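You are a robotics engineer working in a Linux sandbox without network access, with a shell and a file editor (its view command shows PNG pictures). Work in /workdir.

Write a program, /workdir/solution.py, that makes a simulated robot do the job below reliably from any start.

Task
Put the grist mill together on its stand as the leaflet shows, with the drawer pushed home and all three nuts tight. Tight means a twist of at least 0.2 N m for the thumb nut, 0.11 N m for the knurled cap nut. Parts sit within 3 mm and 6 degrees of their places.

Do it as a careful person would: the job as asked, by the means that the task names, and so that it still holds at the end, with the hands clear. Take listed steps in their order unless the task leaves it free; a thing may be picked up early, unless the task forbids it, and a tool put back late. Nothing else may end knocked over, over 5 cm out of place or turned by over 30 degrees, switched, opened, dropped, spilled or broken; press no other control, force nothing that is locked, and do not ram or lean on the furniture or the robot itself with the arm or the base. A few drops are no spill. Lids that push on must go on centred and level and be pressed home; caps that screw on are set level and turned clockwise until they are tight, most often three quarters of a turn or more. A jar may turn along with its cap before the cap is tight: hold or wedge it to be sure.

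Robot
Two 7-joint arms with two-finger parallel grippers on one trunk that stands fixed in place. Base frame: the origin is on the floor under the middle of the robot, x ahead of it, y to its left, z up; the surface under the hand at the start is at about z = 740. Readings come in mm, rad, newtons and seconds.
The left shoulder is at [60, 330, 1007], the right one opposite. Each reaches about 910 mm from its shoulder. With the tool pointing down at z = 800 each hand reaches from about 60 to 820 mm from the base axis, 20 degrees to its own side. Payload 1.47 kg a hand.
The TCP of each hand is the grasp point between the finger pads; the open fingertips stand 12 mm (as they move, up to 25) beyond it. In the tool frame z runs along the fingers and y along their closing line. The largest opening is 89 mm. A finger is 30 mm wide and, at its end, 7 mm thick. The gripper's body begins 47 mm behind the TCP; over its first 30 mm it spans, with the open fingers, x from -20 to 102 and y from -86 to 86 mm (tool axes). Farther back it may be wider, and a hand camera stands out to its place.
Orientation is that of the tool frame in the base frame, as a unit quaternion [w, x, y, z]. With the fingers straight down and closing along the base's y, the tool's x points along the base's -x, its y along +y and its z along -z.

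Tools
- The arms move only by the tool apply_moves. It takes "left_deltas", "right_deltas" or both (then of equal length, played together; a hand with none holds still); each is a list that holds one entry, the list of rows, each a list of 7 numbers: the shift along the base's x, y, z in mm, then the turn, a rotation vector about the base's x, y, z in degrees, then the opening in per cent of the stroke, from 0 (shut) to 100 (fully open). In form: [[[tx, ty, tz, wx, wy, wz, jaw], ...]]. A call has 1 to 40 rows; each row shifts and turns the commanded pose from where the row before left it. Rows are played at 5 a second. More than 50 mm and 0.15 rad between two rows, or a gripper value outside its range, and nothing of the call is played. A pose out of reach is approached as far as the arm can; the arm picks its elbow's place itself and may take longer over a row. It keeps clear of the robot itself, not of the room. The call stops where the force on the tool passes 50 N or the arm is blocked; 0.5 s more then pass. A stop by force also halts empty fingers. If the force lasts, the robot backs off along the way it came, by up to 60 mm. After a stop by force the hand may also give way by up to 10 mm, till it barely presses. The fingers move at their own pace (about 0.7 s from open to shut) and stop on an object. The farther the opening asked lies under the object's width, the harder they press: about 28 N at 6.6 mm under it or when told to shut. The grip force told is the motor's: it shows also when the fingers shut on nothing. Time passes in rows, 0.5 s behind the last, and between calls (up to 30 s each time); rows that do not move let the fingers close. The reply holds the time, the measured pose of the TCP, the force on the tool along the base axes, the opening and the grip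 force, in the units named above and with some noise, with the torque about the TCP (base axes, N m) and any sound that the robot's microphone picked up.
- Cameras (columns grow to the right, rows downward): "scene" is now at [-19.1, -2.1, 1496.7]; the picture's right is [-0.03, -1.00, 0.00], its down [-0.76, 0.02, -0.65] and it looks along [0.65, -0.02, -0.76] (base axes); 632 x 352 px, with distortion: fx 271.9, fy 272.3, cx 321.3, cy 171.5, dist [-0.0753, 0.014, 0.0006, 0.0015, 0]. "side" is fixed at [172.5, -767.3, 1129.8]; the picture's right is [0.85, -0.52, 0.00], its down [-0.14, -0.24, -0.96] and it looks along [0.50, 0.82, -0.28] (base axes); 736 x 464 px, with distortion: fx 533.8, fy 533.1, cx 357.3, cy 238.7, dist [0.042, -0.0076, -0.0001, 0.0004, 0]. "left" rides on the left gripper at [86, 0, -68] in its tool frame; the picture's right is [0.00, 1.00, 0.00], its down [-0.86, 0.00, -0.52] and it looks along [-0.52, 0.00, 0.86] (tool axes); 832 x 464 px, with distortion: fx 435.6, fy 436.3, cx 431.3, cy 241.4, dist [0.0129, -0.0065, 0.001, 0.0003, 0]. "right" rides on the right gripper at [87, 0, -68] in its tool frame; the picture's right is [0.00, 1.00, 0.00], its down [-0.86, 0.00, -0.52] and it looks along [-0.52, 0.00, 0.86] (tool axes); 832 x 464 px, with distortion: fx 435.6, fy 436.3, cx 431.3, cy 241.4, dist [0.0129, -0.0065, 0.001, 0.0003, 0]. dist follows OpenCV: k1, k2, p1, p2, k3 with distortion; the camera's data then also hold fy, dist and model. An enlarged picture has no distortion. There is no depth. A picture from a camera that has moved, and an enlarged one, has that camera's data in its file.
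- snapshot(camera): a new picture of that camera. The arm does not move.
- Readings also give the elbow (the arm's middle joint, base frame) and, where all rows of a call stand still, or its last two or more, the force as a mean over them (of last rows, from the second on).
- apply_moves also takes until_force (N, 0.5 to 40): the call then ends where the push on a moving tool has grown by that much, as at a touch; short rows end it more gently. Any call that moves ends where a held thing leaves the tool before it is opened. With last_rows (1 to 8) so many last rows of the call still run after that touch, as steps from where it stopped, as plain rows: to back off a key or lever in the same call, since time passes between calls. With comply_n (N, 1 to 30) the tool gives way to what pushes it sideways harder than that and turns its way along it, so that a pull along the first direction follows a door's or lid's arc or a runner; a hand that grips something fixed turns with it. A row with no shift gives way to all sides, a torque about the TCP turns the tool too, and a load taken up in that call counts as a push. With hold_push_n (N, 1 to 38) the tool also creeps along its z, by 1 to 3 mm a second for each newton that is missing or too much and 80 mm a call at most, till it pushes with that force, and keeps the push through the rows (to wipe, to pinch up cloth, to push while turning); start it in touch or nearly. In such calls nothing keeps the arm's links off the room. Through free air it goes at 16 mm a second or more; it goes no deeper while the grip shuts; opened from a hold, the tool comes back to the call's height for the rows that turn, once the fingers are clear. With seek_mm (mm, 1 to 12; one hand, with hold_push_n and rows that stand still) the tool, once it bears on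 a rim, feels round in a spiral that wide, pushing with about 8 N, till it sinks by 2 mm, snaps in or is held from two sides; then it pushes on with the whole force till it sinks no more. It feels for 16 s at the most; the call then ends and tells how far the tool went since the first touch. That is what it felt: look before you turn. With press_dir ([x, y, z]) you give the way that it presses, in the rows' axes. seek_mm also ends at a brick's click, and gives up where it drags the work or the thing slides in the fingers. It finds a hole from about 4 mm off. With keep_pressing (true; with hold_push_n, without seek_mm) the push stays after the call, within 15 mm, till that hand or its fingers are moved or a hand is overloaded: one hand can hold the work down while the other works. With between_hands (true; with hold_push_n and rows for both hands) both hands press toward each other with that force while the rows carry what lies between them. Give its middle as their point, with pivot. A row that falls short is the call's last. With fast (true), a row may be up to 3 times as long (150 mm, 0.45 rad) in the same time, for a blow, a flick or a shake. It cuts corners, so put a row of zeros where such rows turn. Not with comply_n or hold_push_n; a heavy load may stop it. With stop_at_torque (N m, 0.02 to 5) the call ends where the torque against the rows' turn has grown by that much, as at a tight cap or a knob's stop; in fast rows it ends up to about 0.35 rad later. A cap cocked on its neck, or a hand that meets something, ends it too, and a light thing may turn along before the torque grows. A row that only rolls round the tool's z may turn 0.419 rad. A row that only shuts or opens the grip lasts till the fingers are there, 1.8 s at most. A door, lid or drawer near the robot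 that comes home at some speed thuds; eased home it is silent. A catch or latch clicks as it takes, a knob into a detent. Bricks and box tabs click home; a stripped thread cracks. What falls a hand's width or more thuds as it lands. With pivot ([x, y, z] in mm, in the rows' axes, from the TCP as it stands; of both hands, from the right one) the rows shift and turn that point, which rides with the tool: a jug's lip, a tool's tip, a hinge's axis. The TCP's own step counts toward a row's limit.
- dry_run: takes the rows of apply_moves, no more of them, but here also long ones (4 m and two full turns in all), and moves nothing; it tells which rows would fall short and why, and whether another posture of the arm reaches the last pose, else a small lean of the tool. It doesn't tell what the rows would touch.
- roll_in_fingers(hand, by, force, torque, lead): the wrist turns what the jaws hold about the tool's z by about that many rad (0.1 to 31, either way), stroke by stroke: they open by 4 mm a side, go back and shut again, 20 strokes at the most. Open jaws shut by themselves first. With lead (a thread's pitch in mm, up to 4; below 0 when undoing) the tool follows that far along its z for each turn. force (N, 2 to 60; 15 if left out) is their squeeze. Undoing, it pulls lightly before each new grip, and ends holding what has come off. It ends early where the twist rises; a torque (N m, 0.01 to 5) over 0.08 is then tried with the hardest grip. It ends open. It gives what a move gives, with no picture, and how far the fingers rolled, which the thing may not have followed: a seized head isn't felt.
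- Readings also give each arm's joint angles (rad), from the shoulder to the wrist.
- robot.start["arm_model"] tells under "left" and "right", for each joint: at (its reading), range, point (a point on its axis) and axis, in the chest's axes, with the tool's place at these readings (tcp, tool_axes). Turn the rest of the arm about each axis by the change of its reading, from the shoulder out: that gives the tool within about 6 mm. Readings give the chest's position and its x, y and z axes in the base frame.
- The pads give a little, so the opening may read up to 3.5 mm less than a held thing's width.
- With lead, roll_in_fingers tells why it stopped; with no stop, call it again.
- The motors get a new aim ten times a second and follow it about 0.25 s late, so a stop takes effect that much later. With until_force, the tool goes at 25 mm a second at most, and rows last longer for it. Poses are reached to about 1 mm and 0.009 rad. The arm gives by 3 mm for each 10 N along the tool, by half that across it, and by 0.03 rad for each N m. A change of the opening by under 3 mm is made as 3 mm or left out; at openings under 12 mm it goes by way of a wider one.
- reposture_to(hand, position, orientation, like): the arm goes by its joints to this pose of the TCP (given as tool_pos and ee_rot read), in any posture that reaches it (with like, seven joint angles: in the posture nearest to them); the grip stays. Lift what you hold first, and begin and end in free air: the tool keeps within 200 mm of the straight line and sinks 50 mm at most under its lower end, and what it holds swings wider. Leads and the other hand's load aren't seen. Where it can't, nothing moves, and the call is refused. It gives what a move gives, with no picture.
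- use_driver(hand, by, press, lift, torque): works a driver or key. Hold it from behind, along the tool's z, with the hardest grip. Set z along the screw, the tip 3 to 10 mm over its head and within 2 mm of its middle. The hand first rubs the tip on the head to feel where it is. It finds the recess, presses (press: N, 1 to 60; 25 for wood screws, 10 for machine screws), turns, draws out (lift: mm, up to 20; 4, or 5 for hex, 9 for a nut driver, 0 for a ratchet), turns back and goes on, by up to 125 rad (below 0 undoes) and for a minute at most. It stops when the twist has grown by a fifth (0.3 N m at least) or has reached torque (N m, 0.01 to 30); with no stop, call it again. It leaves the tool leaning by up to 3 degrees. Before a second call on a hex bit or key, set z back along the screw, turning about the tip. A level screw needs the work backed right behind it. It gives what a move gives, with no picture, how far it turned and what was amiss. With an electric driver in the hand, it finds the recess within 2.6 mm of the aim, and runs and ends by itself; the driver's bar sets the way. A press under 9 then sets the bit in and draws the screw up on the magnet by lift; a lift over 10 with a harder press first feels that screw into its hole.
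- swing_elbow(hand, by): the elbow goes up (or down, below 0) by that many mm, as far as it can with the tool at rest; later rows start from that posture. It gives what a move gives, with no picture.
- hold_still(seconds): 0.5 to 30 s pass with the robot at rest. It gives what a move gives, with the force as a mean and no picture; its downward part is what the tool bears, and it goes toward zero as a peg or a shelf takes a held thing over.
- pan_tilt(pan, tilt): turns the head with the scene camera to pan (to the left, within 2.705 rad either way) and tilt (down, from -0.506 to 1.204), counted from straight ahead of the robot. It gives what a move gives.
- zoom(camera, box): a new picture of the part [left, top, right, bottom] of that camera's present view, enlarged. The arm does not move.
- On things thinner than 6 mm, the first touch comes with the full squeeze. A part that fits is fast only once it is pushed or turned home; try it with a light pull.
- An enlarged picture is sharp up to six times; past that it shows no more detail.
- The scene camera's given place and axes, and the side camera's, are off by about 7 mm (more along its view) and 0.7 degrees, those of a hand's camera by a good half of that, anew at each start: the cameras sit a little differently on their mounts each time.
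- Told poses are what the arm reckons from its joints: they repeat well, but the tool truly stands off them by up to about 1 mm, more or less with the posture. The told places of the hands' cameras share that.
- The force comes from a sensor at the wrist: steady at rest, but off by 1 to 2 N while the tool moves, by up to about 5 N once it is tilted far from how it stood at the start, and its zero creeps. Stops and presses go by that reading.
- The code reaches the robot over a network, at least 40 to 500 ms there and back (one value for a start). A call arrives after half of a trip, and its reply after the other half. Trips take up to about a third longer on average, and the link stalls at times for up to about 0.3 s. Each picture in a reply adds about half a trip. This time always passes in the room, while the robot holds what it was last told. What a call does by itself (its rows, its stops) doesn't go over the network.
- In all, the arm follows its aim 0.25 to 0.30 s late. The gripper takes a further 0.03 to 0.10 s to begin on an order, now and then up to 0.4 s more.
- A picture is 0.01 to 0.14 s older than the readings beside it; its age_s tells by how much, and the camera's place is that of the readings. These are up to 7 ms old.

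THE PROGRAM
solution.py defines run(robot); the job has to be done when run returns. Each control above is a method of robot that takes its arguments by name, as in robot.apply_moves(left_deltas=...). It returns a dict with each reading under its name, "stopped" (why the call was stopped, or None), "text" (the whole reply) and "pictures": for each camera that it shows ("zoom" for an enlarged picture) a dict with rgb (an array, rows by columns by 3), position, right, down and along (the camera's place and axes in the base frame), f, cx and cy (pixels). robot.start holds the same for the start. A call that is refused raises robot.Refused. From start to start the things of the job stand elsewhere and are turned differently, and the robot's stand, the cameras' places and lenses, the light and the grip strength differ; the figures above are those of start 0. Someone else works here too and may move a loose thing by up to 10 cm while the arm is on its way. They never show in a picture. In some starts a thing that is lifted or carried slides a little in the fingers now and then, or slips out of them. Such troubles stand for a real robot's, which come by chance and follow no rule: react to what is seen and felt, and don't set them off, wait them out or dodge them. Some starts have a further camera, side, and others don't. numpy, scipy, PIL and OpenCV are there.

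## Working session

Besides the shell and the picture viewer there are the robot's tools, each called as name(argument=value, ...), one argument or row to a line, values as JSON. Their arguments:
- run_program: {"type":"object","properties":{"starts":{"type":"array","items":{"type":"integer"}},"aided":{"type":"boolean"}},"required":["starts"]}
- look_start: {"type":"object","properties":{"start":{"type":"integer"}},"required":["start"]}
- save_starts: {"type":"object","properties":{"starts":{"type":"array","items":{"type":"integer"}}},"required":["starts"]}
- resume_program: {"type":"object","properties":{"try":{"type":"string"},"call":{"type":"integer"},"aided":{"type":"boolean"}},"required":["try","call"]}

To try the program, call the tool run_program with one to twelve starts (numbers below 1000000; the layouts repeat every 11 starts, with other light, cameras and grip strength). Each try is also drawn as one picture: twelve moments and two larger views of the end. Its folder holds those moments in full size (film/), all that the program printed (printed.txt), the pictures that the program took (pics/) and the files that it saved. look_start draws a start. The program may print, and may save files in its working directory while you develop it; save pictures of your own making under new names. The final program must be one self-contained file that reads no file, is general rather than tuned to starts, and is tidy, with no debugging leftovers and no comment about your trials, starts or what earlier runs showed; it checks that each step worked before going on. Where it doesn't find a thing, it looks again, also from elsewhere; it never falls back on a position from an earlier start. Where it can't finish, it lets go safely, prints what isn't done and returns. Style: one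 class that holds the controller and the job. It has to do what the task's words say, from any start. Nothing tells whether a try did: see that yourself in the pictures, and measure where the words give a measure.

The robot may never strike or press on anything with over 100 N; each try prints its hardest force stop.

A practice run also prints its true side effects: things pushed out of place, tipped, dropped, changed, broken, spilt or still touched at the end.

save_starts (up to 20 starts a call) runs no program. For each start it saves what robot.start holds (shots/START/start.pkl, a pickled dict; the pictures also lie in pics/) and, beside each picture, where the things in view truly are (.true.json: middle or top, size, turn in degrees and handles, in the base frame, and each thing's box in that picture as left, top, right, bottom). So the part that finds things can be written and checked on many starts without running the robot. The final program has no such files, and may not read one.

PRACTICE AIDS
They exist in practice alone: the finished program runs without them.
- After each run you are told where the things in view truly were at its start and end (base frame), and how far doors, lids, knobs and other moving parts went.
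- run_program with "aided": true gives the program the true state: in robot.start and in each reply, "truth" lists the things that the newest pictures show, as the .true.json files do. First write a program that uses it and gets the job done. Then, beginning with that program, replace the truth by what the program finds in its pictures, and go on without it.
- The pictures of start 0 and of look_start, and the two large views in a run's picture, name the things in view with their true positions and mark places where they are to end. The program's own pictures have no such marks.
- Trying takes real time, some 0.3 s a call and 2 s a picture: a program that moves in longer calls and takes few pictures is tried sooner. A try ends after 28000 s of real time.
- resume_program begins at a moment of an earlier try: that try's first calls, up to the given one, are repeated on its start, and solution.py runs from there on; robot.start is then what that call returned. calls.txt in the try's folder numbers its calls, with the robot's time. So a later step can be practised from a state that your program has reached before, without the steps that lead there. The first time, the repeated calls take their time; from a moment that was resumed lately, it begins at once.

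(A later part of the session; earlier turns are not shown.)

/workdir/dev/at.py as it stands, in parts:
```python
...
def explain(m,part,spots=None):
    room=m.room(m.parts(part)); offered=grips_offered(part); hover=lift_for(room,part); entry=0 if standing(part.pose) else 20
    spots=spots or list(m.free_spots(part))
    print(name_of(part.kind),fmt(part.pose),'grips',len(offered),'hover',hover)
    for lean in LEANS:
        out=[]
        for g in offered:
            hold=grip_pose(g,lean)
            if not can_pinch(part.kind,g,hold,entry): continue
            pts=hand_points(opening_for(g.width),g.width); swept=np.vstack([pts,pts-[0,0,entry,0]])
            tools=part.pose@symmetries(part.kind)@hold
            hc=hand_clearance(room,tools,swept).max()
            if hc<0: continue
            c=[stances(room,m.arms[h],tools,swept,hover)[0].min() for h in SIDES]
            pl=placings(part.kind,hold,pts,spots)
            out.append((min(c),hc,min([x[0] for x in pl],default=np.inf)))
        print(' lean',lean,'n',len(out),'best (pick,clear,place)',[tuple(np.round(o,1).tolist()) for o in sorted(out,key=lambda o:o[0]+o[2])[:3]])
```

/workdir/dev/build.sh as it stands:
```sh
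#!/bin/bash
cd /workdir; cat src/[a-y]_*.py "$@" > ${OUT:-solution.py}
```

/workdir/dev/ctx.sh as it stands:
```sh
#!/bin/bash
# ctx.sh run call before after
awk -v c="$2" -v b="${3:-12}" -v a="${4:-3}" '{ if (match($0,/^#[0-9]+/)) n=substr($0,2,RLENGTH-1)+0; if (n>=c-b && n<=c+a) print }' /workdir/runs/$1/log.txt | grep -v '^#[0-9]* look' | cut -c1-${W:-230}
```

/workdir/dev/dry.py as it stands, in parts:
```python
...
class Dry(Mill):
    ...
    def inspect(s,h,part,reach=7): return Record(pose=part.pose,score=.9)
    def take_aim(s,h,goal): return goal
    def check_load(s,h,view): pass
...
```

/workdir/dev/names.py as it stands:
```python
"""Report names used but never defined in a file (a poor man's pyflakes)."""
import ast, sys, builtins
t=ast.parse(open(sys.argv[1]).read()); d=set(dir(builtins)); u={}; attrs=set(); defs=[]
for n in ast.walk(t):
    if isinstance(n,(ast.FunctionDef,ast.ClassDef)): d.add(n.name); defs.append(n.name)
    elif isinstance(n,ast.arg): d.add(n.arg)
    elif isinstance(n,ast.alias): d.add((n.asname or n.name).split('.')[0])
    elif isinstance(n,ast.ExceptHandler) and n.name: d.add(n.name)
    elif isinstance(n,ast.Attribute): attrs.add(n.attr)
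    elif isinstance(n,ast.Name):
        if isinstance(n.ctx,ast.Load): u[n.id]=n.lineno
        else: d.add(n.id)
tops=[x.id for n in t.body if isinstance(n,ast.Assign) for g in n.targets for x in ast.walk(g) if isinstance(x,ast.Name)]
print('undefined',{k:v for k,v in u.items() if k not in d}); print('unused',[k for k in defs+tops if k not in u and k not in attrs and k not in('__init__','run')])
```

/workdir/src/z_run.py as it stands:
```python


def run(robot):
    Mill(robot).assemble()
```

```bash
cd /workdir; export OMP_NUM_THREADS=1 OPENBLAS_NUM_THREADS=1; sed -i "s/^    def take_aim(s,h,goal): return goal/&\n    def tighten(s,h,aim): return 1/" dev/dry.py; sed -i 's/offered=grips_offered(part);/offered=grips_offered(part);/' dev/at.py; OUT=/tmp/final.py dev/build.sh src/z_run.py; python3 dev/names.py /tmp/final.py; awk 'length>140' /tmp/final.py; python3 dev/dry.py 0 5 | grep -v '^The' | cut -c1-700; dev/build.sh dev/wrap.py; cp -r src old/src_036
```

```text
undefined {}
unused []
0 45s cal7, cal7, worm@l 0 c1(aside), housing@l -20 c6(aside), nut@l 10 c3(aside), crank@r 0 c2(aside), drawer@l 0 c2, sieve@l 0 c6, bush@r 0 c0, spindle@r 0 c0, cone@l -48 c4, worm@l -48 c4, housing@r -55 c6, ring@r -55 c5, hopper@l -37 c5, sleeve@r -10 c2, sleeve@r 0 c0, bar@r 0 c0, nut@r 0 c0, [l c-1.3 tilt 0.0], nut@r -30 c2, [r c-1.4 tilt 0.0], bush@r -10 c1, crank@r 0 c0, cap@r 0 c0, [r c-0.8 tilt 0.0], [r c-0.8 tilt 0.0]
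5 22s cal6, cal5, no view left 400 300, sieve@l 0 c1(aside), crank@l -30 c17(aside), drawer@l 0 c2, sieve@l 0 c0, bush@l 0 c0, spindle@r -10 c1, cone@l -48 c4, worm@l -48 c4, housing@l -55 c7, ring@l -55 c5, hopper@l -37 c5, sleeve@r -20 c3, sleeve@r -10 c2, bar@r -20 c2, nut@l -10 c1, [l c-1.1 tilt 0.0], nut@r -10 c1, [r c-0.9 tilt 0.0], bush@l -10 c1, crank@l 0 c1, cap@r -10 c1, [l c1.7 tilt 0.8], [l c1.7 tilt 0.8]
```

run_program(
  starts=[87,88,89,90,91,92,93,94,95,96],
  aided=true,
)

```text
start 87: the program ran to its end; ended at 1595 s after 708 calls; force stops 0; side effects: none; picture: runs/036_start87/film.png
truly, at the start (base frame, mm): grits drawer middle [483.0, 345.0, 760.0], turned -147.0 degrees; sieve ring middle [673.0, 124.0, 745.0], turned 123.0 degrees; brass bush middle [866.0, -232.0, 748.0], turned 180.0 degrees; brass bush middle [542.0, -206.0, 748.0], turned -164.0 degrees; mill spindle middle [707.0, -374.0, 816.0], turned -83.0 degrees; cone burr middle [541.0, 59.0, 751.0], turned -110.0 degrees; feed worm middle [364.0, -153.0, 752.0], turned -102.0 degrees; burr housing middle [810.0, -103.0, 758.0], turned -164.0 degrees; ring burr middle [416.0, 135.0, 751.0], turned -49.0 degrees; enamel hopper middle [678.0, 245.0, 763.0], turned 96.0 degrees; spacer sleeve middle [692.0, -265.0, 790.0], turned -83.0 degrees; spacer sleeve middle [699.0, -314.0, 790.0], turned -83.0 degrees; bridge bar middle [645.0, -331.0, 760.0], turned -83.0 degrees; mill crank middle [714.0, -198.0, 759.0], turned -6.0 degrees; thumb nut middle [457.0, -121.0, 746.0], turned -92.0 degrees; thumb nut middle [472.0, -348.0, 746.0], turned -69.0 degrees
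truly, at the end (base frame, mm): grits drawer middle [615.0, -80.0, 766.0], turned -90.0 degrees; sieve ring middle [628.0, -80.0, 803.0], turned 135.0 degrees; brass bush middle [628.0, -80.0, 898.0], turned 74.0 degrees; brass bush middle [628.0, -80.0, 806.0], turned -180.0 degrees; mill spindle middle [628.0, -80.0, 867.0], turned 81.0 degrees; cone burr middle [628.0, -79.0, 829.0], turned -160.0 degrees; feed worm middle [628.0, -80.0, 852.0], turned -159.0 degrees; burr housing middle [627.0, -79.0, 816.0], turned 90.0 degrees; ring burr middle [628.0, -80.0, 832.0], turned -90.0 degrees; enamel hopper middle [627.0, -79.0, 857.0], turned -10.0 degrees; spacer sleeve middle [629.0, -14.0, 848.0], turned 77.0 degrees; spacer sleeve middle [628.0, -146.0, 848.0], turned 92.0 degrees; bridge bar middle [628.0, -81.0, 894.0], turned 90.0 degrees; mill crank middle [659.0, -98.0, 934.0], turned -31.0 degrees; thumb nut middle [628.0, -146.0, 904.0], turned -56.0 degrees; thumb nut middle [628.0, -14.0, 904.0], turned -29.0 degrees
#519 The left thumb nut holds a twist of 0.35 N m.
#575 The right thumb nut holds a twist of 0.33 N m.
#681 The cap nut holds a twist of 0.23 N m.
#707 The mill is put together.
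calls 707 cpu 78

start 88: the program ran to its end; ended at 1607 s after 776 calls; force stops 0; side effects: none; picture: runs/036_start88/film.png
truly, at the start (base frame, mm): grits drawer middle [565.0, 263.0, 760.0], turned -160.0 degrees; sieve ring middle [719.0, 436.0, 745.0], turned 85.0 degrees; brass bush middle [494.0, -316.0, 748.0], turned -40.0 degrees; brass bush middle [771.0, -146.0, 748.0], turned 152.0 degrees; mill spindle middle [731.0, -345.0, 816.0], turned -84.0 degrees; cone burr middle [553.0, -319.0, 751.0], turned 148.0 degrees; feed worm middle [481.0, -74.0, 752.0], turned 128.0 degrees; burr housing middle [681.0, 130.0, 758.0], turned 6.0 degrees; ring burr middle [455.0, 190.0, 751.0], turned 8.0 degrees; enamel hopper middle [693.0, 264.0, 763.0], turned 86.0 degrees; spacer sleeve middle [720.0, -236.0, 790.0], turned -84.0 degrees; spacer sleeve middle [725.0, -286.0, 790.0], turned -84.0 degrees; bridge bar middle [670.0, -301.0, 760.0], turned -84.0 degrees; mill crank middle [469.0, 82.0, 759.0], turned 79.0 degrees; thumb nut middle [537.0, -88.0, 746.0], turned -12.0 degrees; thumb nut middle [879.0, -284.0, 746.0], turned 175.0 degrees
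truly, at the end (base frame, mm): grits drawer middle [615.0, -30.0, 766.0], turned -90.0 degrees; sieve ring middle [628.0, -30.0, 803.0], turned 52.0 degrees; brass bush middle [628.0, -30.0, 806.0], turned 166.0 degrees; brass bush middle [628.0, -30.0, 898.0], turned 74.0 degrees; mill spindle middle [628.0, -30.0, 867.0], turned 81.0 degrees; cone burr middle [628.0, -30.0, 829.0], turned 21.0 degrees; feed worm middle [628.0, -30.0, 852.0], turned -99.0 degrees; burr housing middle [629.0, -30.0, 816.0], turned 90.0 degrees; ring burr middle [628.0, -31.0, 832.0], turned -90.0 degrees; enamel hopper middle [628.0, -30.0, 857.0], turned 63.0 degrees; spacer sleeve middle [628.0, 35.0, 848.0], turned -127.0 degrees; spacer sleeve middle [628.0, -97.0, 848.0], turned 80.0 degrees; bridge bar middle [628.0, -31.0, 894.0], turned 90.0 degrees; mill crank middle [659.0, -49.0, 934.0], turned -31.0 degrees; thumb nut middle [628.0, 36.0, 904.0], turned 10.0 degrees; thumb nut middle [628.0, -96.0, 904.0], turned 81.0 degrees
#599 The left thumb nut holds a twist of 0.28 N m.
#646 The right thumb nut holds a twist of 0.31 N m.
#750 The cap nut holds a twist of 0.22 N m.
#772 The mill is put together.
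calls 772 cpu 84

start 89: the program ran to its end; ended at 1688 s after 781 calls; force stops 0; side effects: none; picture: runs/036_start89/film.png
truly, at the start (base frame, mm): grits drawer middle [578.0, 399.0, 760.0], turned 11.0 degrees; sieve ring middle [506.0, -73.0, 745.0], turned -124.0 degrees; brass bush middle [902.0, -202.0, 748.0], turned 162.0 degrees; brass bush middle [801.0, -286.0, 748.0], turned 149.0 degrees; mill spindle middle [676.0, -393.0, 816.0], turned -101.0 degrees; cone burr middle [518.0, -249.0, 751.0], turned 173.0 degrees; feed worm middle [453.0, -265.0, 752.0], turned -10.0 degrees; burr housing middle [658.0, 115.0, 758.0], turned 20.0 degrees; ring burr middle [542.0, 239.0, 751.0], turned 0.0 degrees; enamel hopper middle [718.0, 413.0, 763.0], turned 7.0 degrees; spacer sleeve middle [698.0, -285.0, 790.0], turned -101.0 degrees; spacer sleeve middle [688.0, -334.0, 790.0], turned -101.0 degrees; bridge bar middle [631.0, -333.0, 760.0], turned -101.0 degrees; mill crank middle [359.0, 235.0, 759.0], turned 49.0 degrees; thumb nut middle [505.0, 73.0, 746.0], turned -86.0 degrees; knurled cap nut middle [703.0, -201.0, 747.0], turned 155.0 degrees
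truly, at the end (base frame, mm): grits drawer middle [615.0, -29.0, 766.0], turned -90.0 degrees; sieve ring middle [627.0, -31.0, 803.0], turned -58.0 degrees; brass bush middle [628.0, -29.0, 898.0], turned 75.0 degrees; brass bush middle [628.0, -30.0, 806.0], turned -106.0 degrees; mill spindle middle [628.0, -30.0, 867.0], turned 82.0 degrees; cone burr middle [628.0, -29.0, 829.0], turned 84.0 degrees; feed worm middle [628.0, -29.0, 852.0], turned -158.0 degrees; burr housing middle [627.0, -30.0, 816.0], turned 90.0 degrees; ring burr middle [628.0, -30.0, 832.0], turned -91.0 degrees; enamel hopper middle [627.0, -30.0, 857.0], turned -90.0 degrees; spacer sleeve middle [627.0, 36.0, 848.0], turned 157.0 degrees; spacer sleeve middle [628.0, -96.0, 848.0], turned 98.0 degrees; bridge bar middle [628.0, -30.0, 894.0], turned 90.0 degrees; mill crank middle [659.0, -47.0, 934.0], turned -30.0 degrees; thumb nut middle [628.0, -96.0, 904.0], turned -72.0 degrees; thumb nut middle [628.0, 36.0, 904.0], turned -155.0 degrees
#480 fit the left thumb nut: the fingers have missed the part
#578 The left thumb nut holds a twist of 0.37 N m.
#628 The right thumb nut holds a twist of 0.36 N m.
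#745 The cap nut holds a twist of 0.26 N m.
#778 The mill is put together.
calls 778 cpu 79

start 90: the program ran to its end; ended at 2716 s after 1129 calls; force stops 0; side effects: none; picture: runs/036_start90/film.png
truly, at the start (base frame, mm): grits drawer middle [348.0, 314.0, 760.0], turned 117.0 degrees; sieve ring middle [686.0, 128.0, 745.0], turned 48.0 degrees; brass bush middle [689.0, -482.0, 748.0], turned 92.0 degrees; brass bush middle [839.0, -355.0, 748.0], turned -52.0 degrees; mill spindle middle [745.0, -333.0, 816.0], turned -92.0 degrees; cone burr middle [719.0, -118.0, 751.0], turned 91.0 degrees; feed worm middle [884.0, -402.0, 752.0], turned -14.0 degrees; burr housing middle [391.0, 71.0, 758.0], turned -79.0 degrees; ring burr middle [525.0, 176.0, 751.0], turned -40.0 degrees; enamel hopper middle [621.0, 379.0, 763.0], turned -137.0 degrees; spacer sleeve middle [749.0, -223.0, 790.0], turned -92.0 degrees; spacer sleeve middle [747.0, -273.0, 790.0], turned -92.0 degrees; bridge bar middle [691.0, -282.0, 760.0], turned -92.0 degrees; mill crank middle [773.0, -32.0, 759.0], turned -42.0 degrees; thumb nut middle [615.0, -433.0, 746.0], turned 110.0 degrees; thumb nut middle [558.0, -276.0, 746.0], turned 113.0 degrees
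truly, at the end (base frame, mm): grits drawer middle [615.0, -30.0, 766.0], turned -90.0 degrees; sieve ring middle [628.0, -29.0, 803.0], turned 88.0 degrees; brass bush middle [628.0, -30.0, 806.0], turned 40.0 degrees; brass bush middle [629.0, -30.0, 898.0], turned -108.0 degrees; mill spindle middle [629.0, -30.0, 867.0], turned 82.0 degrees; cone burr middle [629.0, -30.0, 829.0], turned 25.0 degrees; feed worm middle [629.0, -30.0, 852.0], turned 143.0 degrees; burr housing middle [628.0, -30.0, 816.0], turned -90.0 degrees; ring burr middle [628.0, -30.0, 832.0], turned -91.0 degrees; enamel hopper middle [629.0, -30.0, 857.0], turned 167.0 degrees; spacer sleeve middle [628.0, 36.0, 848.0], turned 147.0 degrees; spacer sleeve middle [627.0, -96.0, 848.0], turned 66.0 degrees; bridge bar middle [628.0, -30.0, 894.0], turned 90.0 degrees; mill crank middle [660.0, -48.0, 934.0], turned -31.0 degrees; thumb nut middle [628.0, 36.0, 904.0], turned 140.0 degrees; thumb nut middle [628.0, -96.0, 904.0], turned 43.0 degrees
#123 fit the drawer: the part slipped out of the fingers
#455 fit the hopper: the fingers have missed the part
#612 fit the left thumb nut: the part slipped out of the fingers
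#673 fit the left thumb nut: the part doesn't stay in its place
#822 The left thumb nut holds a twist of 0.34 N m.
#868 The right thumb nut holds a twist of 0.33 N m.
#932 fit the cap nut: the part slipped out of the fingers
#1102 The cap nut holds a twist of 0.23 N m.
#1124 The mill is put together.
calls 1124 cpu 251

start 91: the program ran to its end; ended at 1815 s after 881 calls; force stops 0; side effects: none; picture: runs/036_start91/film.png
truly, at the start (base frame, mm): grits drawer middle [626.0, 314.0, 760.0], turned -95.0 degrees; sieve ring middle [560.0, 141.0, 745.0], turned 53.0 degrees; brass bush middle [536.0, -266.0, 748.0], turned -173.0 degrees; mill spindle middle [735.0, -293.0, 816.0], turned -88.0 degrees; cone burr middle [522.0, -3.0, 751.0], turned 131.0 degrees; feed worm middle [577.0, -131.0, 752.0], turned -110.0 degrees; burr housing middle [769.0, 240.0, 758.0], turned -99.0 degrees; ring burr middle [531.0, 496.0, 751.0], turned -35.0 degrees; enamel hopper middle [728.0, 447.0, 763.0], turned -87.0 degrees; spacer sleeve middle [731.0, -183.0, 790.0], turned -88.0 degrees; spacer sleeve middle [733.0, -233.0, 790.0], turned -88.0 degrees; bridge bar middle [677.0, -245.0, 760.0], turned -88.0 degrees; mill crank middle [396.0, 185.0, 759.0], turned 109.0 degrees; thumb nut middle [598.0, -190.0, 746.0], turned -144.0 degrees; thumb nut middle [519.0, -205.0, 746.0], turned -19.0 degrees; knurled cap nut middle [830.0, -347.0, 747.0], turned -111.0 degrees
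truly, at the end (base frame, mm): grits drawer middle [665.0, 19.0, 766.0], turned -90.0 degrees; sieve ring middle [678.0, 20.0, 803.0], turned 96.0 degrees; brass bush middle [678.0, 20.0, 898.0], turned -38.0 degrees; mill spindle middle [678.0, 20.0, 867.0], turned -157.0 degrees; cone burr middle [678.0, 20.0, 829.0], turned 23.0 degrees; feed worm middle [678.0, 20.0, 852.0], turned 23.0 degrees; burr housing middle [678.0, 20.0, 816.0], turned -90.0 degrees; ring burr middle [678.0, 20.0, 832.0], turned -90.0 degrees; enamel hopper middle [677.0, 20.0, 857.0], turned 165.0 degrees; spacer sleeve middle [679.0, 86.0, 848.0], turned -133.0 degrees; spacer sleeve middle [677.0, -46.0, 848.0], turned 154.0 degrees; bridge bar middle [678.0, 20.0, 894.0], turned -90.0 degrees; mill crank middle [709.0, 3.0, 934.0], turned -29.0 degrees; thumb nut middle [678.0, -46.0, 904.0], turned -143.0 degrees; thumb nut middle [678.0, 86.0, 904.0], turned 123.0 degrees; knurled cap nut middle [679.0, 20.0, 933.0], turned 153.0 degrees
#383 fit the hopper: the part slipped out of the fingers
#435 fit the hopper: the part slipped out of the fingers
#657 The left thumb nut holds a twist of 0.29 N m.
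#735 The right thumb nut holds a twist of 0.30 N m.
#847 The cap nut holds a twist of 0.26 N m.
#880 The mill is put together.
calls 880 cpu 124

start 92: the program ran to its end; ended at 1771 s after 851 calls; force stops 0; side effects: none; picture: runs/036_start92/film.png
truly, at the start (base frame, mm): grits drawer middle [430.0, 404.0, 760.0], turned -121.0 degrees; sieve ring middle [338.0, 71.0, 745.0], turned -124.0 degrees; brass bush middle [817.0, -184.0, 748.0], turned -113.0 degrees; brass bush middle [440.0, -200.0, 748.0], turned -94.0 degrees; mill spindle middle [708.0, -325.0, 816.0], turned -67.0 degrees; cone burr middle [762.0, -505.0, 751.0], turned 111.0 degrees; feed worm middle [723.0, -145.0, 752.0], turned 4.0 degrees; burr housing middle [599.0, 130.0, 758.0], turned -171.0 degrees; ring burr middle [502.0, -98.0, 751.0], turned 154.0 degrees; enamel hopper middle [698.0, 253.0, 763.0], turned -169.0 degrees; spacer sleeve middle [664.0, -224.0, 790.0], turned -67.0 degrees; spacer sleeve middle [684.0, -270.0, 790.0], turned -67.0 degrees; bridge bar middle [636.0, -301.0, 760.0], turned -67.0 degrees; mill crank middle [578.0, 294.0, 759.0], turned -119.0 degrees; thumb nut middle [749.0, -70.0, 746.0], turned -100.0 degrees; thumb nut middle [874.0, -455.0, 746.0], turned 116.0 degrees
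truly, at the end (base frame, mm): grits drawer middle [615.0, -79.0, 766.0], turned -90.0 degrees; sieve ring middle [628.0, -80.0, 803.0], turned -64.0 degrees; brass bush middle [629.0, -81.0, 898.0], turned 104.0 degrees; brass bush middle [628.0, -80.0, 806.0], turned -81.0 degrees; mill spindle middle [629.0, -81.0, 867.0], turned 76.0 degrees; cone burr middle [629.0, -81.0, 829.0], turned -45.0 degrees; feed worm middle [629.0, -81.0, 852.0], turned 137.0 degrees; burr housing middle [629.0, -81.0, 816.0], turned -90.0 degrees; ring burr middle [627.0, -81.0, 832.0], turned -90.0 degrees; enamel hopper middle [628.0, -81.0, 857.0], turned 85.0 degrees; spacer sleeve middle [628.0, -14.0, 848.0], turned 50.0 degrees; spacer sleeve middle [627.0, -146.0, 848.0], turned 53.0 degrees; bridge bar middle [628.0, -80.0, 894.0], turned 90.0 degrees; mill crank middle [660.0, -98.0, 934.0], turned -30.0 degrees; thumb nut middle [628.0, -14.0, 904.0], turned 59.0 degrees; thumb nut middle [628.0, -146.0, 904.0], turned 5.0 degrees
#229 fit the sieve ring: the part is caught
#646 The left thumb nut holds a twist of 0.36 N m.
#691 The right thumb nut holds a twist of 0.33 N m.
#827 The cap nut holds a twist of 0.22 N m.
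#849 The mill is put together.
calls 849 cpu 101

start 93: the program ran to its end; ended at 1719 s after 704 calls; force stops 0; side effects: none; picture: runs/036_start93/film.png
truly, at the start (base frame, mm): grits drawer middle [572.0, 393.0, 760.0], turned -104.0 degrees; sieve ring middle [538.0, 5.0, 745.0], turned 71.0 degrees; brass bush middle [562.0, -194.0, 748.0], turned 157.0 degrees; brass bush middle [371.0, -124.0, 748.0], turned 71.0 degrees; mill spindle middle [788.0, -314.0, 816.0], turned -72.0 degrees; cone burr middle [542.0, -131.0, 751.0], turned 129.0 degrees; feed worm middle [630.0, -169.0, 752.0], turned 111.0 degrees; burr housing middle [697.0, 242.0, 758.0], turned 163.0 degrees; ring burr middle [550.0, 126.0, 751.0], turned 26.0 degrees; enamel hopper middle [748.0, 446.0, 763.0], turned -146.0 degrees; spacer sleeve middle [754.0, -209.0, 790.0], turned -72.0 degrees; spacer sleeve middle [769.0, -257.0, 790.0], turned -72.0 degrees; bridge bar middle [719.0, -284.0, 760.0], turned -72.0 degrees; mill crank middle [845.0, 25.0, 759.0], turned 15.0 degrees; thumb nut middle [679.0, -125.0, 746.0], turned -86.0 degrees; thumb nut middle [502.0, -249.0, 746.0], turned -48.0 degrees
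truly, at the end (base frame, mm): grits drawer middle [665.0, 21.0, 766.0], turned -90.0 degrees; sieve ring middle [678.0, 20.0, 803.0], turned 132.0 degrees; brass bush middle [679.0, 20.0, 898.0], turned 165.0 degrees; brass bush middle [678.0, 20.0, 806.0], turned 103.0 degrees; mill spindle middle [679.0, 20.0, 867.0], turned 81.0 degrees; cone burr middle [679.0, 20.0, 829.0], turned -100.0 degrees; feed worm middle [679.0, 20.0, 852.0], turned -160.0 degrees; burr housing middle [678.0, 19.0, 816.0], turned -90.0 degrees; ring burr middle [678.0, 20.0, 832.0], turned 90.0 degrees; enamel hopper middle [677.0, 20.0, 857.0], turned 124.0 degrees; spacer sleeve middle [678.0, 86.0, 848.0], turned 41.0 degrees; spacer sleeve middle [678.0, -46.0, 848.0], turned -32.0 degrees; bridge bar middle [678.0, 20.0, 894.0], turned -90.0 degrees; mill crank middle [710.0, 2.0, 934.0], turned -30.0 degrees; thumb nut middle [678.0, -46.0, 904.0], turned 16.0 degrees; thumb nut middle [678.0, 86.0, 904.0], turned -95.0 degrees
#508 The left thumb nut holds a twist of 0.35 N m.
#555 The right thumb nut holds a twist of 0.33 N m.
#669 The cap nut holds a twist of 0.25 N m.
#703 The mill is put together.
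calls 703 cpu 60

start 94: the program ran to its end; ended at 1852 s after 803 calls; force stops 0; side effects: none; picture: runs/036_start94/film.png
truly, at the start (base frame, mm): grits drawer middle [479.0, 342.0, 760.0], turned 3.0 degrees; sieve ring middle [777.0, -10.0, 745.0], turned -156.0 degrees; brass bush middle [393.0, -80.0, 748.0], turned -105.0 degrees; brass bush middle [515.0, -399.0, 748.0], turned -29.0 degrees; mill spindle middle [762.0, -326.0, 816.0], turned -103.0 degrees; cone burr middle [540.0, -169.0, 751.0], turned 125.0 degrees; feed worm middle [635.0, -385.0, 752.0], turned 90.0 degrees; burr housing middle [734.0, 176.0, 758.0], turned -88.0 degrees; ring burr middle [567.0, 229.0, 751.0], turned 75.0 degrees; enamel hopper middle [706.0, 423.0, 763.0], turned -29.0 degrees; spacer sleeve middle [786.0, -219.0, 790.0], turned -103.0 degrees; spacer sleeve middle [775.0, -268.0, 790.0], turned -103.0 degrees; bridge bar middle [718.0, -265.0, 760.0], turned -103.0 degrees; mill crank middle [556.0, 122.0, 759.0], turned 114.0 degrees; thumb nut middle [465.0, -252.0, 746.0], turned -10.0 degrees; thumb nut middle [465.0, 26.0, 746.0], turned 33.0 degrees
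truly, at the end (base frame, mm): grits drawer middle [615.0, -31.0, 766.0], turned -90.0 degrees; sieve ring middle [628.0, -30.0, 803.0], turned 116.0 degrees; brass bush middle [628.0, -30.0, 898.0], turned -106.0 degrees; brass bush middle [628.0, -30.0, 806.0], turned -58.0 degrees; mill spindle middle [628.0, -30.0, 867.0], turned 82.0 degrees; cone burr middle [628.0, -30.0, 829.0], turned -158.0 degrees; feed worm middle [628.0, -30.0, 852.0], turned -38.0 degrees; burr housing middle [627.0, -30.0, 816.0], turned -90.0 degrees; ring burr middle [628.0, -31.0, 832.0], turned 90.0 degrees; enamel hopper middle [629.0, -31.0, 857.0], turned -146.0 degrees; spacer sleeve middle [627.0, -96.0, 848.0], turned 162.0 degrees; spacer sleeve middle [628.0, 36.0, 848.0], turned -170.0 degrees; bridge bar middle [628.0, -30.0, 894.0], turned 90.0 degrees; mill crank middle [659.0, -48.0, 934.0], turned -30.0 degrees; thumb nut middle [628.0, 36.0, 904.0], turned 3.0 degrees; thumb nut middle [628.0, -96.0, 904.0], turned 72.0 degrees
#179 fit the lower bush: the fingers have missed the part
#568 The left thumb nut holds a twist of 0.31 N m.
#616 The right thumb nut holds a twist of 0.42 N m.
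#679 fit the cap nut: the part slipped out of the fingers
#779 The cap nut holds a twist of 0.30 N m.
#801 The mill is put together.
calls 801 cpu 92

start 95: the program ran to its end; ended at 1986 s after 926 calls; force stops 0; side effects: none; picture: runs/036_start95/film.png
truly, at the start (base frame, mm): grits drawer middle [483.0, 362.0, 760.0], turned -161.0 degrees; sieve ring middle [511.0, 75.0, 745.0], turned 37.0 degrees; brass bush middle [669.0, 102.0, 748.0], turned -83.0 degrees; brass bush middle [449.0, 6.0, 748.0], turned -18.0 degrees; mill spindle middle [705.0, -284.0, 816.0], turned -84.0 degrees; cone burr middle [727.0, 80.0, 751.0], turned -157.0 degrees; feed worm middle [887.0, -106.0, 752.0], turned -104.0 degrees; burr housing middle [688.0, 238.0, 758.0], turned 169.0 degrees; ring burr middle [510.0, 176.0, 751.0], turned -137.0 degrees; enamel hopper middle [705.0, 411.0, 763.0], turned -2.0 degrees; spacer sleeve middle [695.0, -174.0, 790.0], turned -84.0 degrees; spacer sleeve middle [700.0, -224.0, 790.0], turned -84.0 degrees; bridge bar middle [645.0, -239.0, 760.0], turned -84.0 degrees; mill crank middle [460.0, -70.0, 759.0], turned 147.0 degrees; thumb nut middle [749.0, 1.0, 746.0], turned 0.0 degrees; thumb nut middle [808.0, -68.0, 746.0], turned 93.0 degrees
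truly, at the end (base frame, mm): grits drawer middle [615.0, -30.0, 766.0], turned -90.0 degrees; sieve ring middle [628.0, -30.0, 803.0], turned 95.0 degrees; brass bush middle [356.0, -19.0, 748.0], turned -29.0 degrees; mill spindle middle [628.0, -30.0, 867.0], turned -91.0 degrees; cone burr middle [628.0, -30.0, 829.0], turned 29.0 degrees; feed worm middle [941.0, -25.0, 752.0], turned -118.0 degrees; burr housing middle [359.0, 140.0, 758.0], turned 71.0 degrees; ring burr middle [505.0, 177.0, 751.0], turned -136.0 degrees; enamel hopper middle [705.0, 411.0, 763.0], turned -2.0 degrees; spacer sleeve middle [695.0, -174.0, 790.0], turned -84.0 degrees; spacer sleeve middle [700.0, -224.0, 790.0], turned -84.0 degrees; bridge bar middle [645.0, -239.0, 760.0], turned -84.0 degrees; mill crank middle [360.0, -160.0, 759.0], turned 147.0 degrees; thumb nut middle [749.0, 1.0, 746.0], turned 0.0 degrees; thumb nut middle [808.0, -68.0, 746.0], turned 93.0 degrees; knurled cap nut middle [430.0, -257.0, 747.0], turned 109.0 degrees
#101 fit the drawer: the part slipped out of the fingers
#164 fit the drawer: the part slipped out of the fingers
#241 fit the drawer: the part isn't where it was
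#304 fit the drawer: the part slipped out of the fingers
#668 fit the feed worm: there is no way to carry the part
#704 fit the feed worm: there is no way to carry the part
#740 fit the feed worm: there is no way to carry the part
#776 fit the feed worm: there is no way to carry the part
#812 fit the feed worm: there is no way to carry the part
#848 fit the feed worm: there is no way to carry the part
#884 fit the feed worm: there is no way to carry the part
#920 fit the feed worm: there is no way to carry the part
#920 fit the feed worm: giving up
#923 Not done: fit the feed worm, fit the burr housing, fit the ring burr, fit the hopper, fit the left sleeve, fit the right sleeve, fit the bridge bar, fit the left thumb nut, fit the right thumb nut, fit the upper bush, fit the crank, fit the cap nut, turn the crank to its place.
calls 923 cpu 497

start 96: the program ran to its end; ended at 1648 s after 816 calls; force stops 0; side effects: none; picture: runs/036_start96/film.png
truly, at the start (base frame, mm): grits drawer middle [445.0, 304.0, 760.0], turned -7.0 degrees; sieve ring middle [426.0, -44.0, 745.0], turned -3.0 degrees; brass bush middle [795.0, -130.0, 748.0], turned -94.0 degrees; brass bush middle [504.0, -105.0, 748.0], turned -127.0 degrees; mill spindle middle [697.0, -366.0, 816.0], turned -91.0 degrees; cone burr middle [843.0, -292.0, 751.0], turned -93.0 degrees; feed worm middle [363.0, -311.0, 752.0], turned 59.0 degrees; burr housing middle [626.0, 180.0, 758.0], turned 151.0 degrees; ring burr middle [741.0, 55.0, 751.0], turned 94.0 degrees; enamel hopper middle [697.0, 347.0, 763.0], turned -163.0 degrees; spacer sleeve middle [699.0, -256.0, 790.0], turned -91.0 degrees; spacer sleeve middle [699.0, -306.0, 790.0], turned -91.0 degrees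; bridge bar middle [642.0, -315.0, 760.0], turned -91.0 degrees; mill crank middle [790.0, -84.0, 759.0], turned -2.0 degrees; thumb nut middle [510.0, -43.0, 746.0], turned 45.0 degrees; thumb nut middle [685.0, -148.0, 746.0], turned -92.0 degrees
truly, at the end (base frame, mm): grits drawer middle [615.0, -29.0, 766.0], turned -90.0 degrees; sieve ring middle [628.0, -31.0, 803.0], turned 53.0 degrees; brass bush middle [628.0, -30.0, 898.0], turned 166.0 degrees; brass bush middle [628.0, -30.0, 806.0], turned -104.0 degrees; mill spindle middle [628.0, -30.0, 867.0], turned 76.0 degrees; cone burr middle [628.0, -30.0, 829.0], turned 17.0 degrees; feed worm middle [628.0, -30.0, 852.0], turned -41.0 degrees; burr housing middle [628.0, -30.0, 816.0], turned -90.0 degrees; ring burr middle [628.0, -30.0, 832.0], turned -90.0 degrees; enamel hopper middle [628.0, -31.0, 857.0], turned 115.0 degrees; spacer sleeve middle [628.0, 36.0, 848.0], turned 156.0 degrees; spacer sleeve middle [628.0, -96.0, 848.0], turned 96.0 degrees; bridge bar middle [628.0, -30.0, 894.0], turned 90.0 degrees; mill crank middle [660.0, -47.0, 934.0], turned -29.0 degrees; thumb nut middle [628.0, 36.0, 904.0], turned 90.0 degrees; thumb nut middle [628.0, -96.0, 904.0], turned -154.0 degrees
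#577 The left thumb nut holds a twist of 0.32 N m.
#650 The right thumb nut holds a twist of 0.31 N m.
#783 The cap nut holds a twist of 0.21 N m.
#816 The mill is put together.
calls 816 cpu 73
```

```bash
cd /workdir; W=200 dev/ctx.sh 036_start95 101 14 0; echo ...; W=200 dev/ctx.sh 036_start95 164 14 0; echo ...; grep -n '== examine\|== fetched\|PRINT' runs/036_start95/log.txt | sed 's/cpu; stand.*missing/ /' | cut -c1-200 | head -30
```

```text
== survey (0,) 22s cpu; stand [628.3 -30.5 798. ] r[ 0.  -0.  -0.1]; missing []; drawer [486.9 352.6 740. ] r[ -0.    0.  -71.4] 0.70, sieve [512.   74.4 740. ] r[ 0.  -0.   2.4] 0.64, bush [670.2 101
==== fit the drawer (call 87)
#88 t175 repos r  -> [ 299.7 -360.7 1100.6] w88.4 F[0.7, 0.1, -0.8] j7 -0.17 [-0.17 -1.12 -0.01  2.55  0.05  1.37]
#89 t177 apply l[0. 0. 0. 0. 0. 0.]  -> [ 300.4  360.4 1100.6] w36.0 F[-0.4, 0.4, 0.6] j7 -0.17 
#90 t180 repos l  -> [450.9   4.8 834.4] w36.0 F[0.2, -0.3, 0.3] j7 -1.92 [ 0.69  0.3   0.01  2.06 -0.    0.78]
    fit bush 0.79 d [ 0.3 -0.3  0. ] r[ 0. -0. -0.]
#93 t184 apply l[ -0.4   0.4 -10.    0.    0.   -0. ]  -> [450.1   5.9 824.9] w36.0 F[0.3, -0.5, 0.2] j7 -1.92 
#94 t186 apply l[  0.   0. -50.   0.   0.   0.] until_f=6 -> [449.7   6.1 774.9] w36.0 F[0.2, -0.5, -0.2] j7 -1.91 
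#95 t188 apply l[0. 0. 0. 0. 0. 0.]  -> [449.7   6.2 775.2] w21.6 F[0.1, -0.4, 0.0] j7 -1.91 
    fit bush 0.81 d [0.1 0.  0. ] r[ 0. -0. -0.]
#98 t194 apply l[ 0.  0. 60.  0.  0.  0.] until_f=12 -> [449.6   5.6 834.7] w21.6 F[0.3, -0.2, -0.2] j7 -1.91 
== fetched bush left lean 0 cost 0.9 width 21.9
    TRUTH held brass bush [-0.01  0.56 -0.2 ] yaw -17.0 tilt 0
    fit bush 0.79 d [ 0.1  0.1 -0. ] r[ 0.1 -0.1  0. ]
    fit bush 0.79 d [0.2 0.2 0. ] r[ 0.6 -0.9  0. ]
    fit bush 0.78 d [ 0.8  0.5 -0.7] r[ 0.6 -0.9  0. ]
#101 t198 repos l  -> [378.1  -0.  835.8] w0.0 F[-0.4, -0.5, 0.0] j7 -2.23 [ 0.78  0.15  0.02  2.27 -0.01  0.72]stopped (left hand): the held thing left the tool; the commanded pose is now the measure
PRINT fit the drawer: the part slipped out of the fingers
...
#150 t305 apply l[0. 0. 0. 0. 0. 0.]  -> [ 432.7  114.2 1051.2] w52.0 F[-0.2, 1.0, 0.9] j7 0.44 
#151 t310 repos l  -> [627.6 117.6 975.7] w52.0 F[0.6, -0.3, 0.1] j7 -2.71 [ 0.37  0.47 -0.01  1.38  0.01  1.29]
#152 t312 repos l  -> [727.5  80.4 825.3] w52.0 F[0.6, 0.2, -0.7] j7 -2.70 [ 0.35  1.11  0.01  0.72 -0.01  1.31]
    fit cone 0.64 d [ 0.  -0.2  0. ] r[0.  0.  0.1]
#155 t316 apply l[0. 0. 0. 0. 0. 0.]  -> [727.9  79.7 825.7] w52.0 F[0.4, -0.2, 0.0] j7 -2.70 
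#156 t317 repos l  -> [727.5  80.8 825.4] w52.0 F[0.6, -0.2, -0.1] j7 -2.65 [ 0.35  1.11  0.01  0.73 -0.01  1.3 ]
    fit cone 0.64 d [-0.1 -0.2 -0. ] r[ 0.  0. -0.]
#159 t320 apply l[ -0.1  -0.2 -10.    0.    0.   -0. ]  -> [727.2  80.6 815.4] w52.0 F[0.3, -0.2, -0.3] j7 -2.65 
#160 t323 apply l[  0.   0. -50.   0.   0.   0.] until_f=6 -> [727.   80.5 765. ] w52.0 F[0.3, -0.2, 0.1] j7 -2.65 
#161 t325 apply l[0. 0. 0. 0. 0. 0.]  -> [727.1  80.4 765.5] w36.8 F[0.3, -0.1, 0.2] j7 -2.65 
    fit cone 0.66 d [-0. -0. -0.] r[-0.   0.   0.1]
#164 t330 apply l[ 0.  0. 60.  0.  0.  0.] until_f=12 -> [727.1  80.1 793.4] w0.0 F[0.3, -0.2, 0.1] j7 -2.64 stopped in row 2 (left hand): the held thing left the tool; the commanded pose is now the m
PRINT fit the drawer: the part slipped out of the fingers
...
81:== fetched bush left lean 0 cost 0.9 width 21.9
88:PRINT fit the drawer: the part slipped out of the fingers
125:== examine (array([416. ,  -5.5, 740. ]),) 18s   []; bush [406.1  -4.4 750.8] r[ 12.8  89.3 -12.8] 0.00
142:PRINT fit the drawer: the part slipped out of the fingers
179:== examine (array([728. ,  81.5, 740. ]),) 12s   []; cone [727.4  79.9 740. ] r[ 0.   0.  -6.6] 0.00
192:== fetched cone left lean 0 cost 4.0 width 37.6
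214:PRINT fit the drawer: the part isn't where it was
252:== examine (array([945.5, -22. , 740. ]),) 12s   []; worm [941.1 -25.8 740. ] r[  0.    0.  -24.9] 0.00
265:== fetched housing left lean 0 cost 5.5 width 66.6
272:PRINT fit the drawer: the part slipped out of the fingers
315:== examine (array([555.5, 183.5, 740. ]),) 76s   ['cone', 'ring']; housing [577.  154.6 751.9] r[-19.7  -8.6  71.7] 0.00
324:== examine (array([624.31, -30.48, 746.  ]),) 15s   ['cone', 'ring']; housing [577.  154.6 751.9] r[-19.7  -8.6  71.7] 0.00
333:== examine (array([602., 188., 740.]),) 28s   ['cone', 'ring']; housing [577.  154.6 751.9] r[-19.7  -8.6  71.7] 0.00
343:== examine (array([606.5, 143. , 740. ]),) 46s   ['ring']; cone [601.4 140.  740. ] r[ 0.  -0.  -4.7] 0.00
349:== examine (array([599., 221., 740.]),) 14s   ['ring']; cone [601.4 140.  740. ] r[ 0.  -0.  -4.7] 0.00
361:== examine (array([552.5, 150.5, 740. ]),) 18s   ['ring']; cone [601.4 140.  740. ] r[ 0.  -0.  -4.7] 0.00
373:== examine (array([578., 125., 740.]),) 18s   ['ring']; cone [601.4 140.  740. ] r[ 0.  -0.  -4.7] 0.00
385:== examine (array([521., 161., 740.]),) 19s   []; ring [505.7 176.7 740. ] r[ 0.  -0.  44.4] 0.00
398:== fetched housing left lean 0 cost 3.8 width 66.6
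426:== fetched bush right lean -60 cost 61.0 width 21.9
448:== examine (array([368.03, -23.29, 740.  ]),) 10s   []; bush [360.4 -20.3 750.8] r[ 12.7  89.3 -12.8] 0.00
461:== fetched bush right lean 10 cost 14.9 width 21.9
484:== examine (array([363.95, -21.09, 740.  ]),) 9s   []; bush [356.3 -19.  740. ] r[ 0. -0. -0.] 0.00
495:== fetched crank left lean 0 cost 1.8 width 14.0
520:== fetched drawer left lean 0 cost 1.5 width 3.0
557:== fetched sieve left lean 0 cost 0.4 width 56.0
590:== fetched bush left lean 0 cost 0.4 width 21.9
624:== fetched spindle right lean 0 cost 0.0 width 12.0
657:== fetched cone left lean -48 cost 4.4 width 37.6
679:PRINT fit the feed worm: there is no way to carry the part
```

```bash
cd /workdir; W=200 dev/ctx.sh 036_start92 229 10 2; echo; W=200 dev/ctx.sh 036_start90 673 22 0 | grep -v 'pin '; grep -h '== twist' runs/036_*/log.txt | awk '{print $5,$(NF>0?7:7),$8,$9,$10}' | sort | uniq -c | sort -k2 | awk '{printf "%s;", $0}' | tr -s ' ' | cut -c1-100; grep -h '== twist' runs/036_start{88,91,96}/log.txt | cut -c17-
```

```text
#219 t366 repos l  -> [ 299.9  359.9 1099.7] w0.0 F[-0.1, -0.1, 0.2] j7 -0.17 [-0.17 -1.13 -0.    2.56  0.06  1.37]
#220 t367 apply r[0. 0. 0. 0. 0. 0.]  -> [ 300.2 -360.  1100.3] w70.0 F[-1.0, 0.7, -0.1] j7 -0.18 
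#221 t370 repos r  -> [338.2  70.9 822.6] w70.0 F[-0.2, -0.3, -0.1] j7 -2.23 [ 0.95  0.27  0.01  2.15 -0.01  0.72]
    fit sieve 0.86 d [-0.1 -0.3  0. ] r[ 0. -0. -0.]
#224 t373 apply r[ -0.1  -1.  -10.   -0.    0.   -0. ]  -> [338.   70.1 812.7] w70.0 F[-0.3, -0.4, -0.3] j7 -2.23 
#225 t375 apply r[  0.   0. -50.   0.   0.   0.] until_f=6 -> [338.2  70.2 762.5] w70.0 F[-0.1, -0.6, 0.0] j7 -2.22 
#226 t377 apply r[0. 0. 0. 0. 0. 0.]  -> [338.1  70.2 762.7] w55.5 F[-0.2, -0.8, 0.2] j7 -2.22 
    fit sieve 0.75 d [0.2 0.  0. ] r[ 0.  0. -0.]
#229 t380 apply r[ 0.  0. 60.  0.  0.  0.] until_f=12 -> [338.3  69.7 802.2] w12.8 F[0.0, -0.4, 0.1] j7 -2.22 stopped in row 2 (right hand): the held thing left the tool; the commanded pose is now the
PRINT fit the sieve ring: the part is caught
#230 t382 apply l[0. 0. 0. 0. 0. 0.]  -> [ 300.1  359.4 1100.1] w8.0 F[0.0, -0.4, 0.3] j7 -0.18 
#231 t383 apply r[0. 0. 0. 0. 0. 0.]  -> [338.3  69.7 801.9] w8.0 F[-0.1, -0.4, -0.1] j7 -2.22 

#652 t1344 repos r  -> [ 599.2 -174.8  996.5] w89.0 F[0.7, 1.3, 0.1] j7 0.63 [ 0.47  0.15 -0.03  1.88 -0.57  0.99]
== examine (array([ 593. , -272.5,  740. ]),) 6s cpu; stand [628.  -29.6 798. ] r[ 0.  -0.   0.2]; missing []; nut [ 590.1 -276.   753. ] r[ -9.9 179.7   0. ] 0.00
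== survey (0,) 9s cpu; stand [628.  -29.6 798. ] r[ 0.  -0.   0.2]; missing []; bush [ 839.7 -354.4  740. ] r[ 0.  -0.   3.6] 0.72, nut [ 615.2 -433.2  740. ] r[  0.    0.  -10.4] 0.63, cap [ 625.7 -2
#655 t1355 repos r  -> [ 300.1 -360.4 1100.2] w89.0 F[0.6, 1.2, 0.0] j7 -0.17 [-0.17 -1.12 -0.01  2.55  0.05  1.37]
#656 t1357 apply l[0. 0. 0. 0. 0. 0.]  -> [ 300.4  359.4 1099.6] w41.3 F[0.5, -0.6, 0.0] j7 -0.18 
#657 t1360 repos l  -> [ 609.6  240.7 1099.7] w41.3 F[0.5, -0.6, 0.0] j7 0.84 [ 0.52 -0.06 -0.22  1.9  -0.5   0.93]
#658 t1363 repos l  -> [ 575.4 -273.5  874.7] w41.3 F[0.0, -0.5, -0.6] j7 1.88 [ 1.31  1.01 -0.53  1.24 -1.08  0.5 ]
#659 t1365 repos l  -> [ 576.7 -274.4  825.8] w41.3 F[0.3, -0.6, -0.4] j7 1.97 [ 1.31  1.12 -0.55  1.19 -1.1   0.48]
    fit nut 0.65 d [-0.   0.1 -0. ] r[-0.   0.  -1.5]
#662 t1369 apply l[0. 0. 0. 0. 0. 0.]  -> [ 576.7 -274.4  825.8] w41.3 F[0.2, -0.4, -0.4] j7 1.97 
#663 t1371 repos l  -> [ 578.1 -273.3  825.9] w41.3 F[0.3, -0.4, -0.4] j7 2.00 [ 1.36  1.12 -0.68  1.25 -1.11  0.31]
    fit nut 0.61 d [ 0.   0.1 -0. ] r[-0.  -0.  -2.4]
#666 t1376 apply l[0. 0. 0. 0. 0. 0.]  -> [ 577.9 -272.7  826.2] w41.3 F[0.3, -0.3, -0.4] j7 2.01 
#667 t1377 repos l  -> [ 577.3 -274.8  825.9] w41.3 F[0.3, -0.5, -0.3] j7 1.94 [ 1.29  1.13 -0.51  1.14 -1.06  0.57]
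    fit nut 0.57 d [-0.1  0.4  0. ] r[-0.  0. -0.]
#670 t1381 apply l[0. 0. 0. 0. 0. 0.]  -> [ 577.6 -274.5  825.6] w41.3 F[0.2, -0.7, -0.3] j7 1.94 
#671 t1383 repos l  -> [ 578.1 -274.   826.3] w41.3 F[0.3, -0.5, -0.4] j7 1.98 [ 1.3   1.11 -0.55  1.2  -1.13  0.47]
    fit nut 0.65 d [ 0.1  0.1 -0. ] r[-0.  -0.  -2.8]
PRINT fit the left thumb nut: the part doesn't stay in its place
 1 cap 0.10 grip 27.4 [0.1; 1 cap 0.12 grip 28.0 [0.05; 1 cap 0.16 grip 27.6 [0.08; 1 cap 0.20 grip 
 left thumb nut 0.27 grip 20.8 [ 0.17  0.11 -0.04  0.27  0.17  0.1  -0.02  0.21  0.14]
 left thumb nut 0.27 grip 20.9 [ 0.24  0.13  0.04  0.27  0.21  0.12 -0.02  0.26  0.16]
 left thumb nut 0.28 grip 20.8 [ 0.23  0.17  0.03  0.22  0.21  0.13 -0.02  0.28  0.16]
 right thumb nut 0.31 grip 21.1 [0.02 0.31]
 cap nut 0.22 grip 21.0 [0.17 0.22]
 left thumb nut 0.27 grip 21.0 [0.23 0.15 0.05 0.25 0.19 0.13 0.01 0.27 0.17]
 left thumb nut 0.29 grip 21.0 [0.24 0.16 0.06 0.25 0.22 0.13 0.   0.29 0.18]
 left thumb nut 0.29 grip 21.0 [0.27 0.17 0.05 0.23 0.23 0.12 0.01 0.29 0.19]
 right thumb nut 0.30 grip 20.4 [ 0.04  0.24  0.23  0.13  0.05  0.3   0.21  0.09 -0.04]
 right thumb nut 0.27 grip 21.3 [ 0.07  0.14  0.26  0.15  0.05  0.27  0.2   0.13 -0.03]
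 right thumb nut 0.26 grip 21.0 [0.09 0.09 0.25 0.17 0.07 0.26 0.23 0.1  0.01]
 cap nut 0.26 grip 21.3 [0.26]
 left thumb nut 0.32 grip 27.3 [-0.02  0.18  0.3   0.26  0.16  0.03  0.32]
 right thumb nut 0.28 grip 26.4 [ 0.12 -0.04  0.26  0.28  0.2   0.06  0.26  0.26  0.14]
 right thumb nut 0.30 grip 26.1 [ 0.24  0.11 -0.01  0.3   0.2   0.07  0.19  0.27  0.14]
 right thumb nut 0.31 grip 27.2 [ 0.24  0.14 -0.03  0.31]
 cap nut 0.10 grip 27.4 [0.1  0.08 0.08 0.08 0.09 0.05 0.07 0.09 0.09]
 cap nut 0.20 grip 26.7 [0.1  0.11 0.12 0.13 0.15 0.15 0.17 0.19 0.2 ]
 cap nut 0.21 grip 27.1 [-0.01  0.19  0.21]
```

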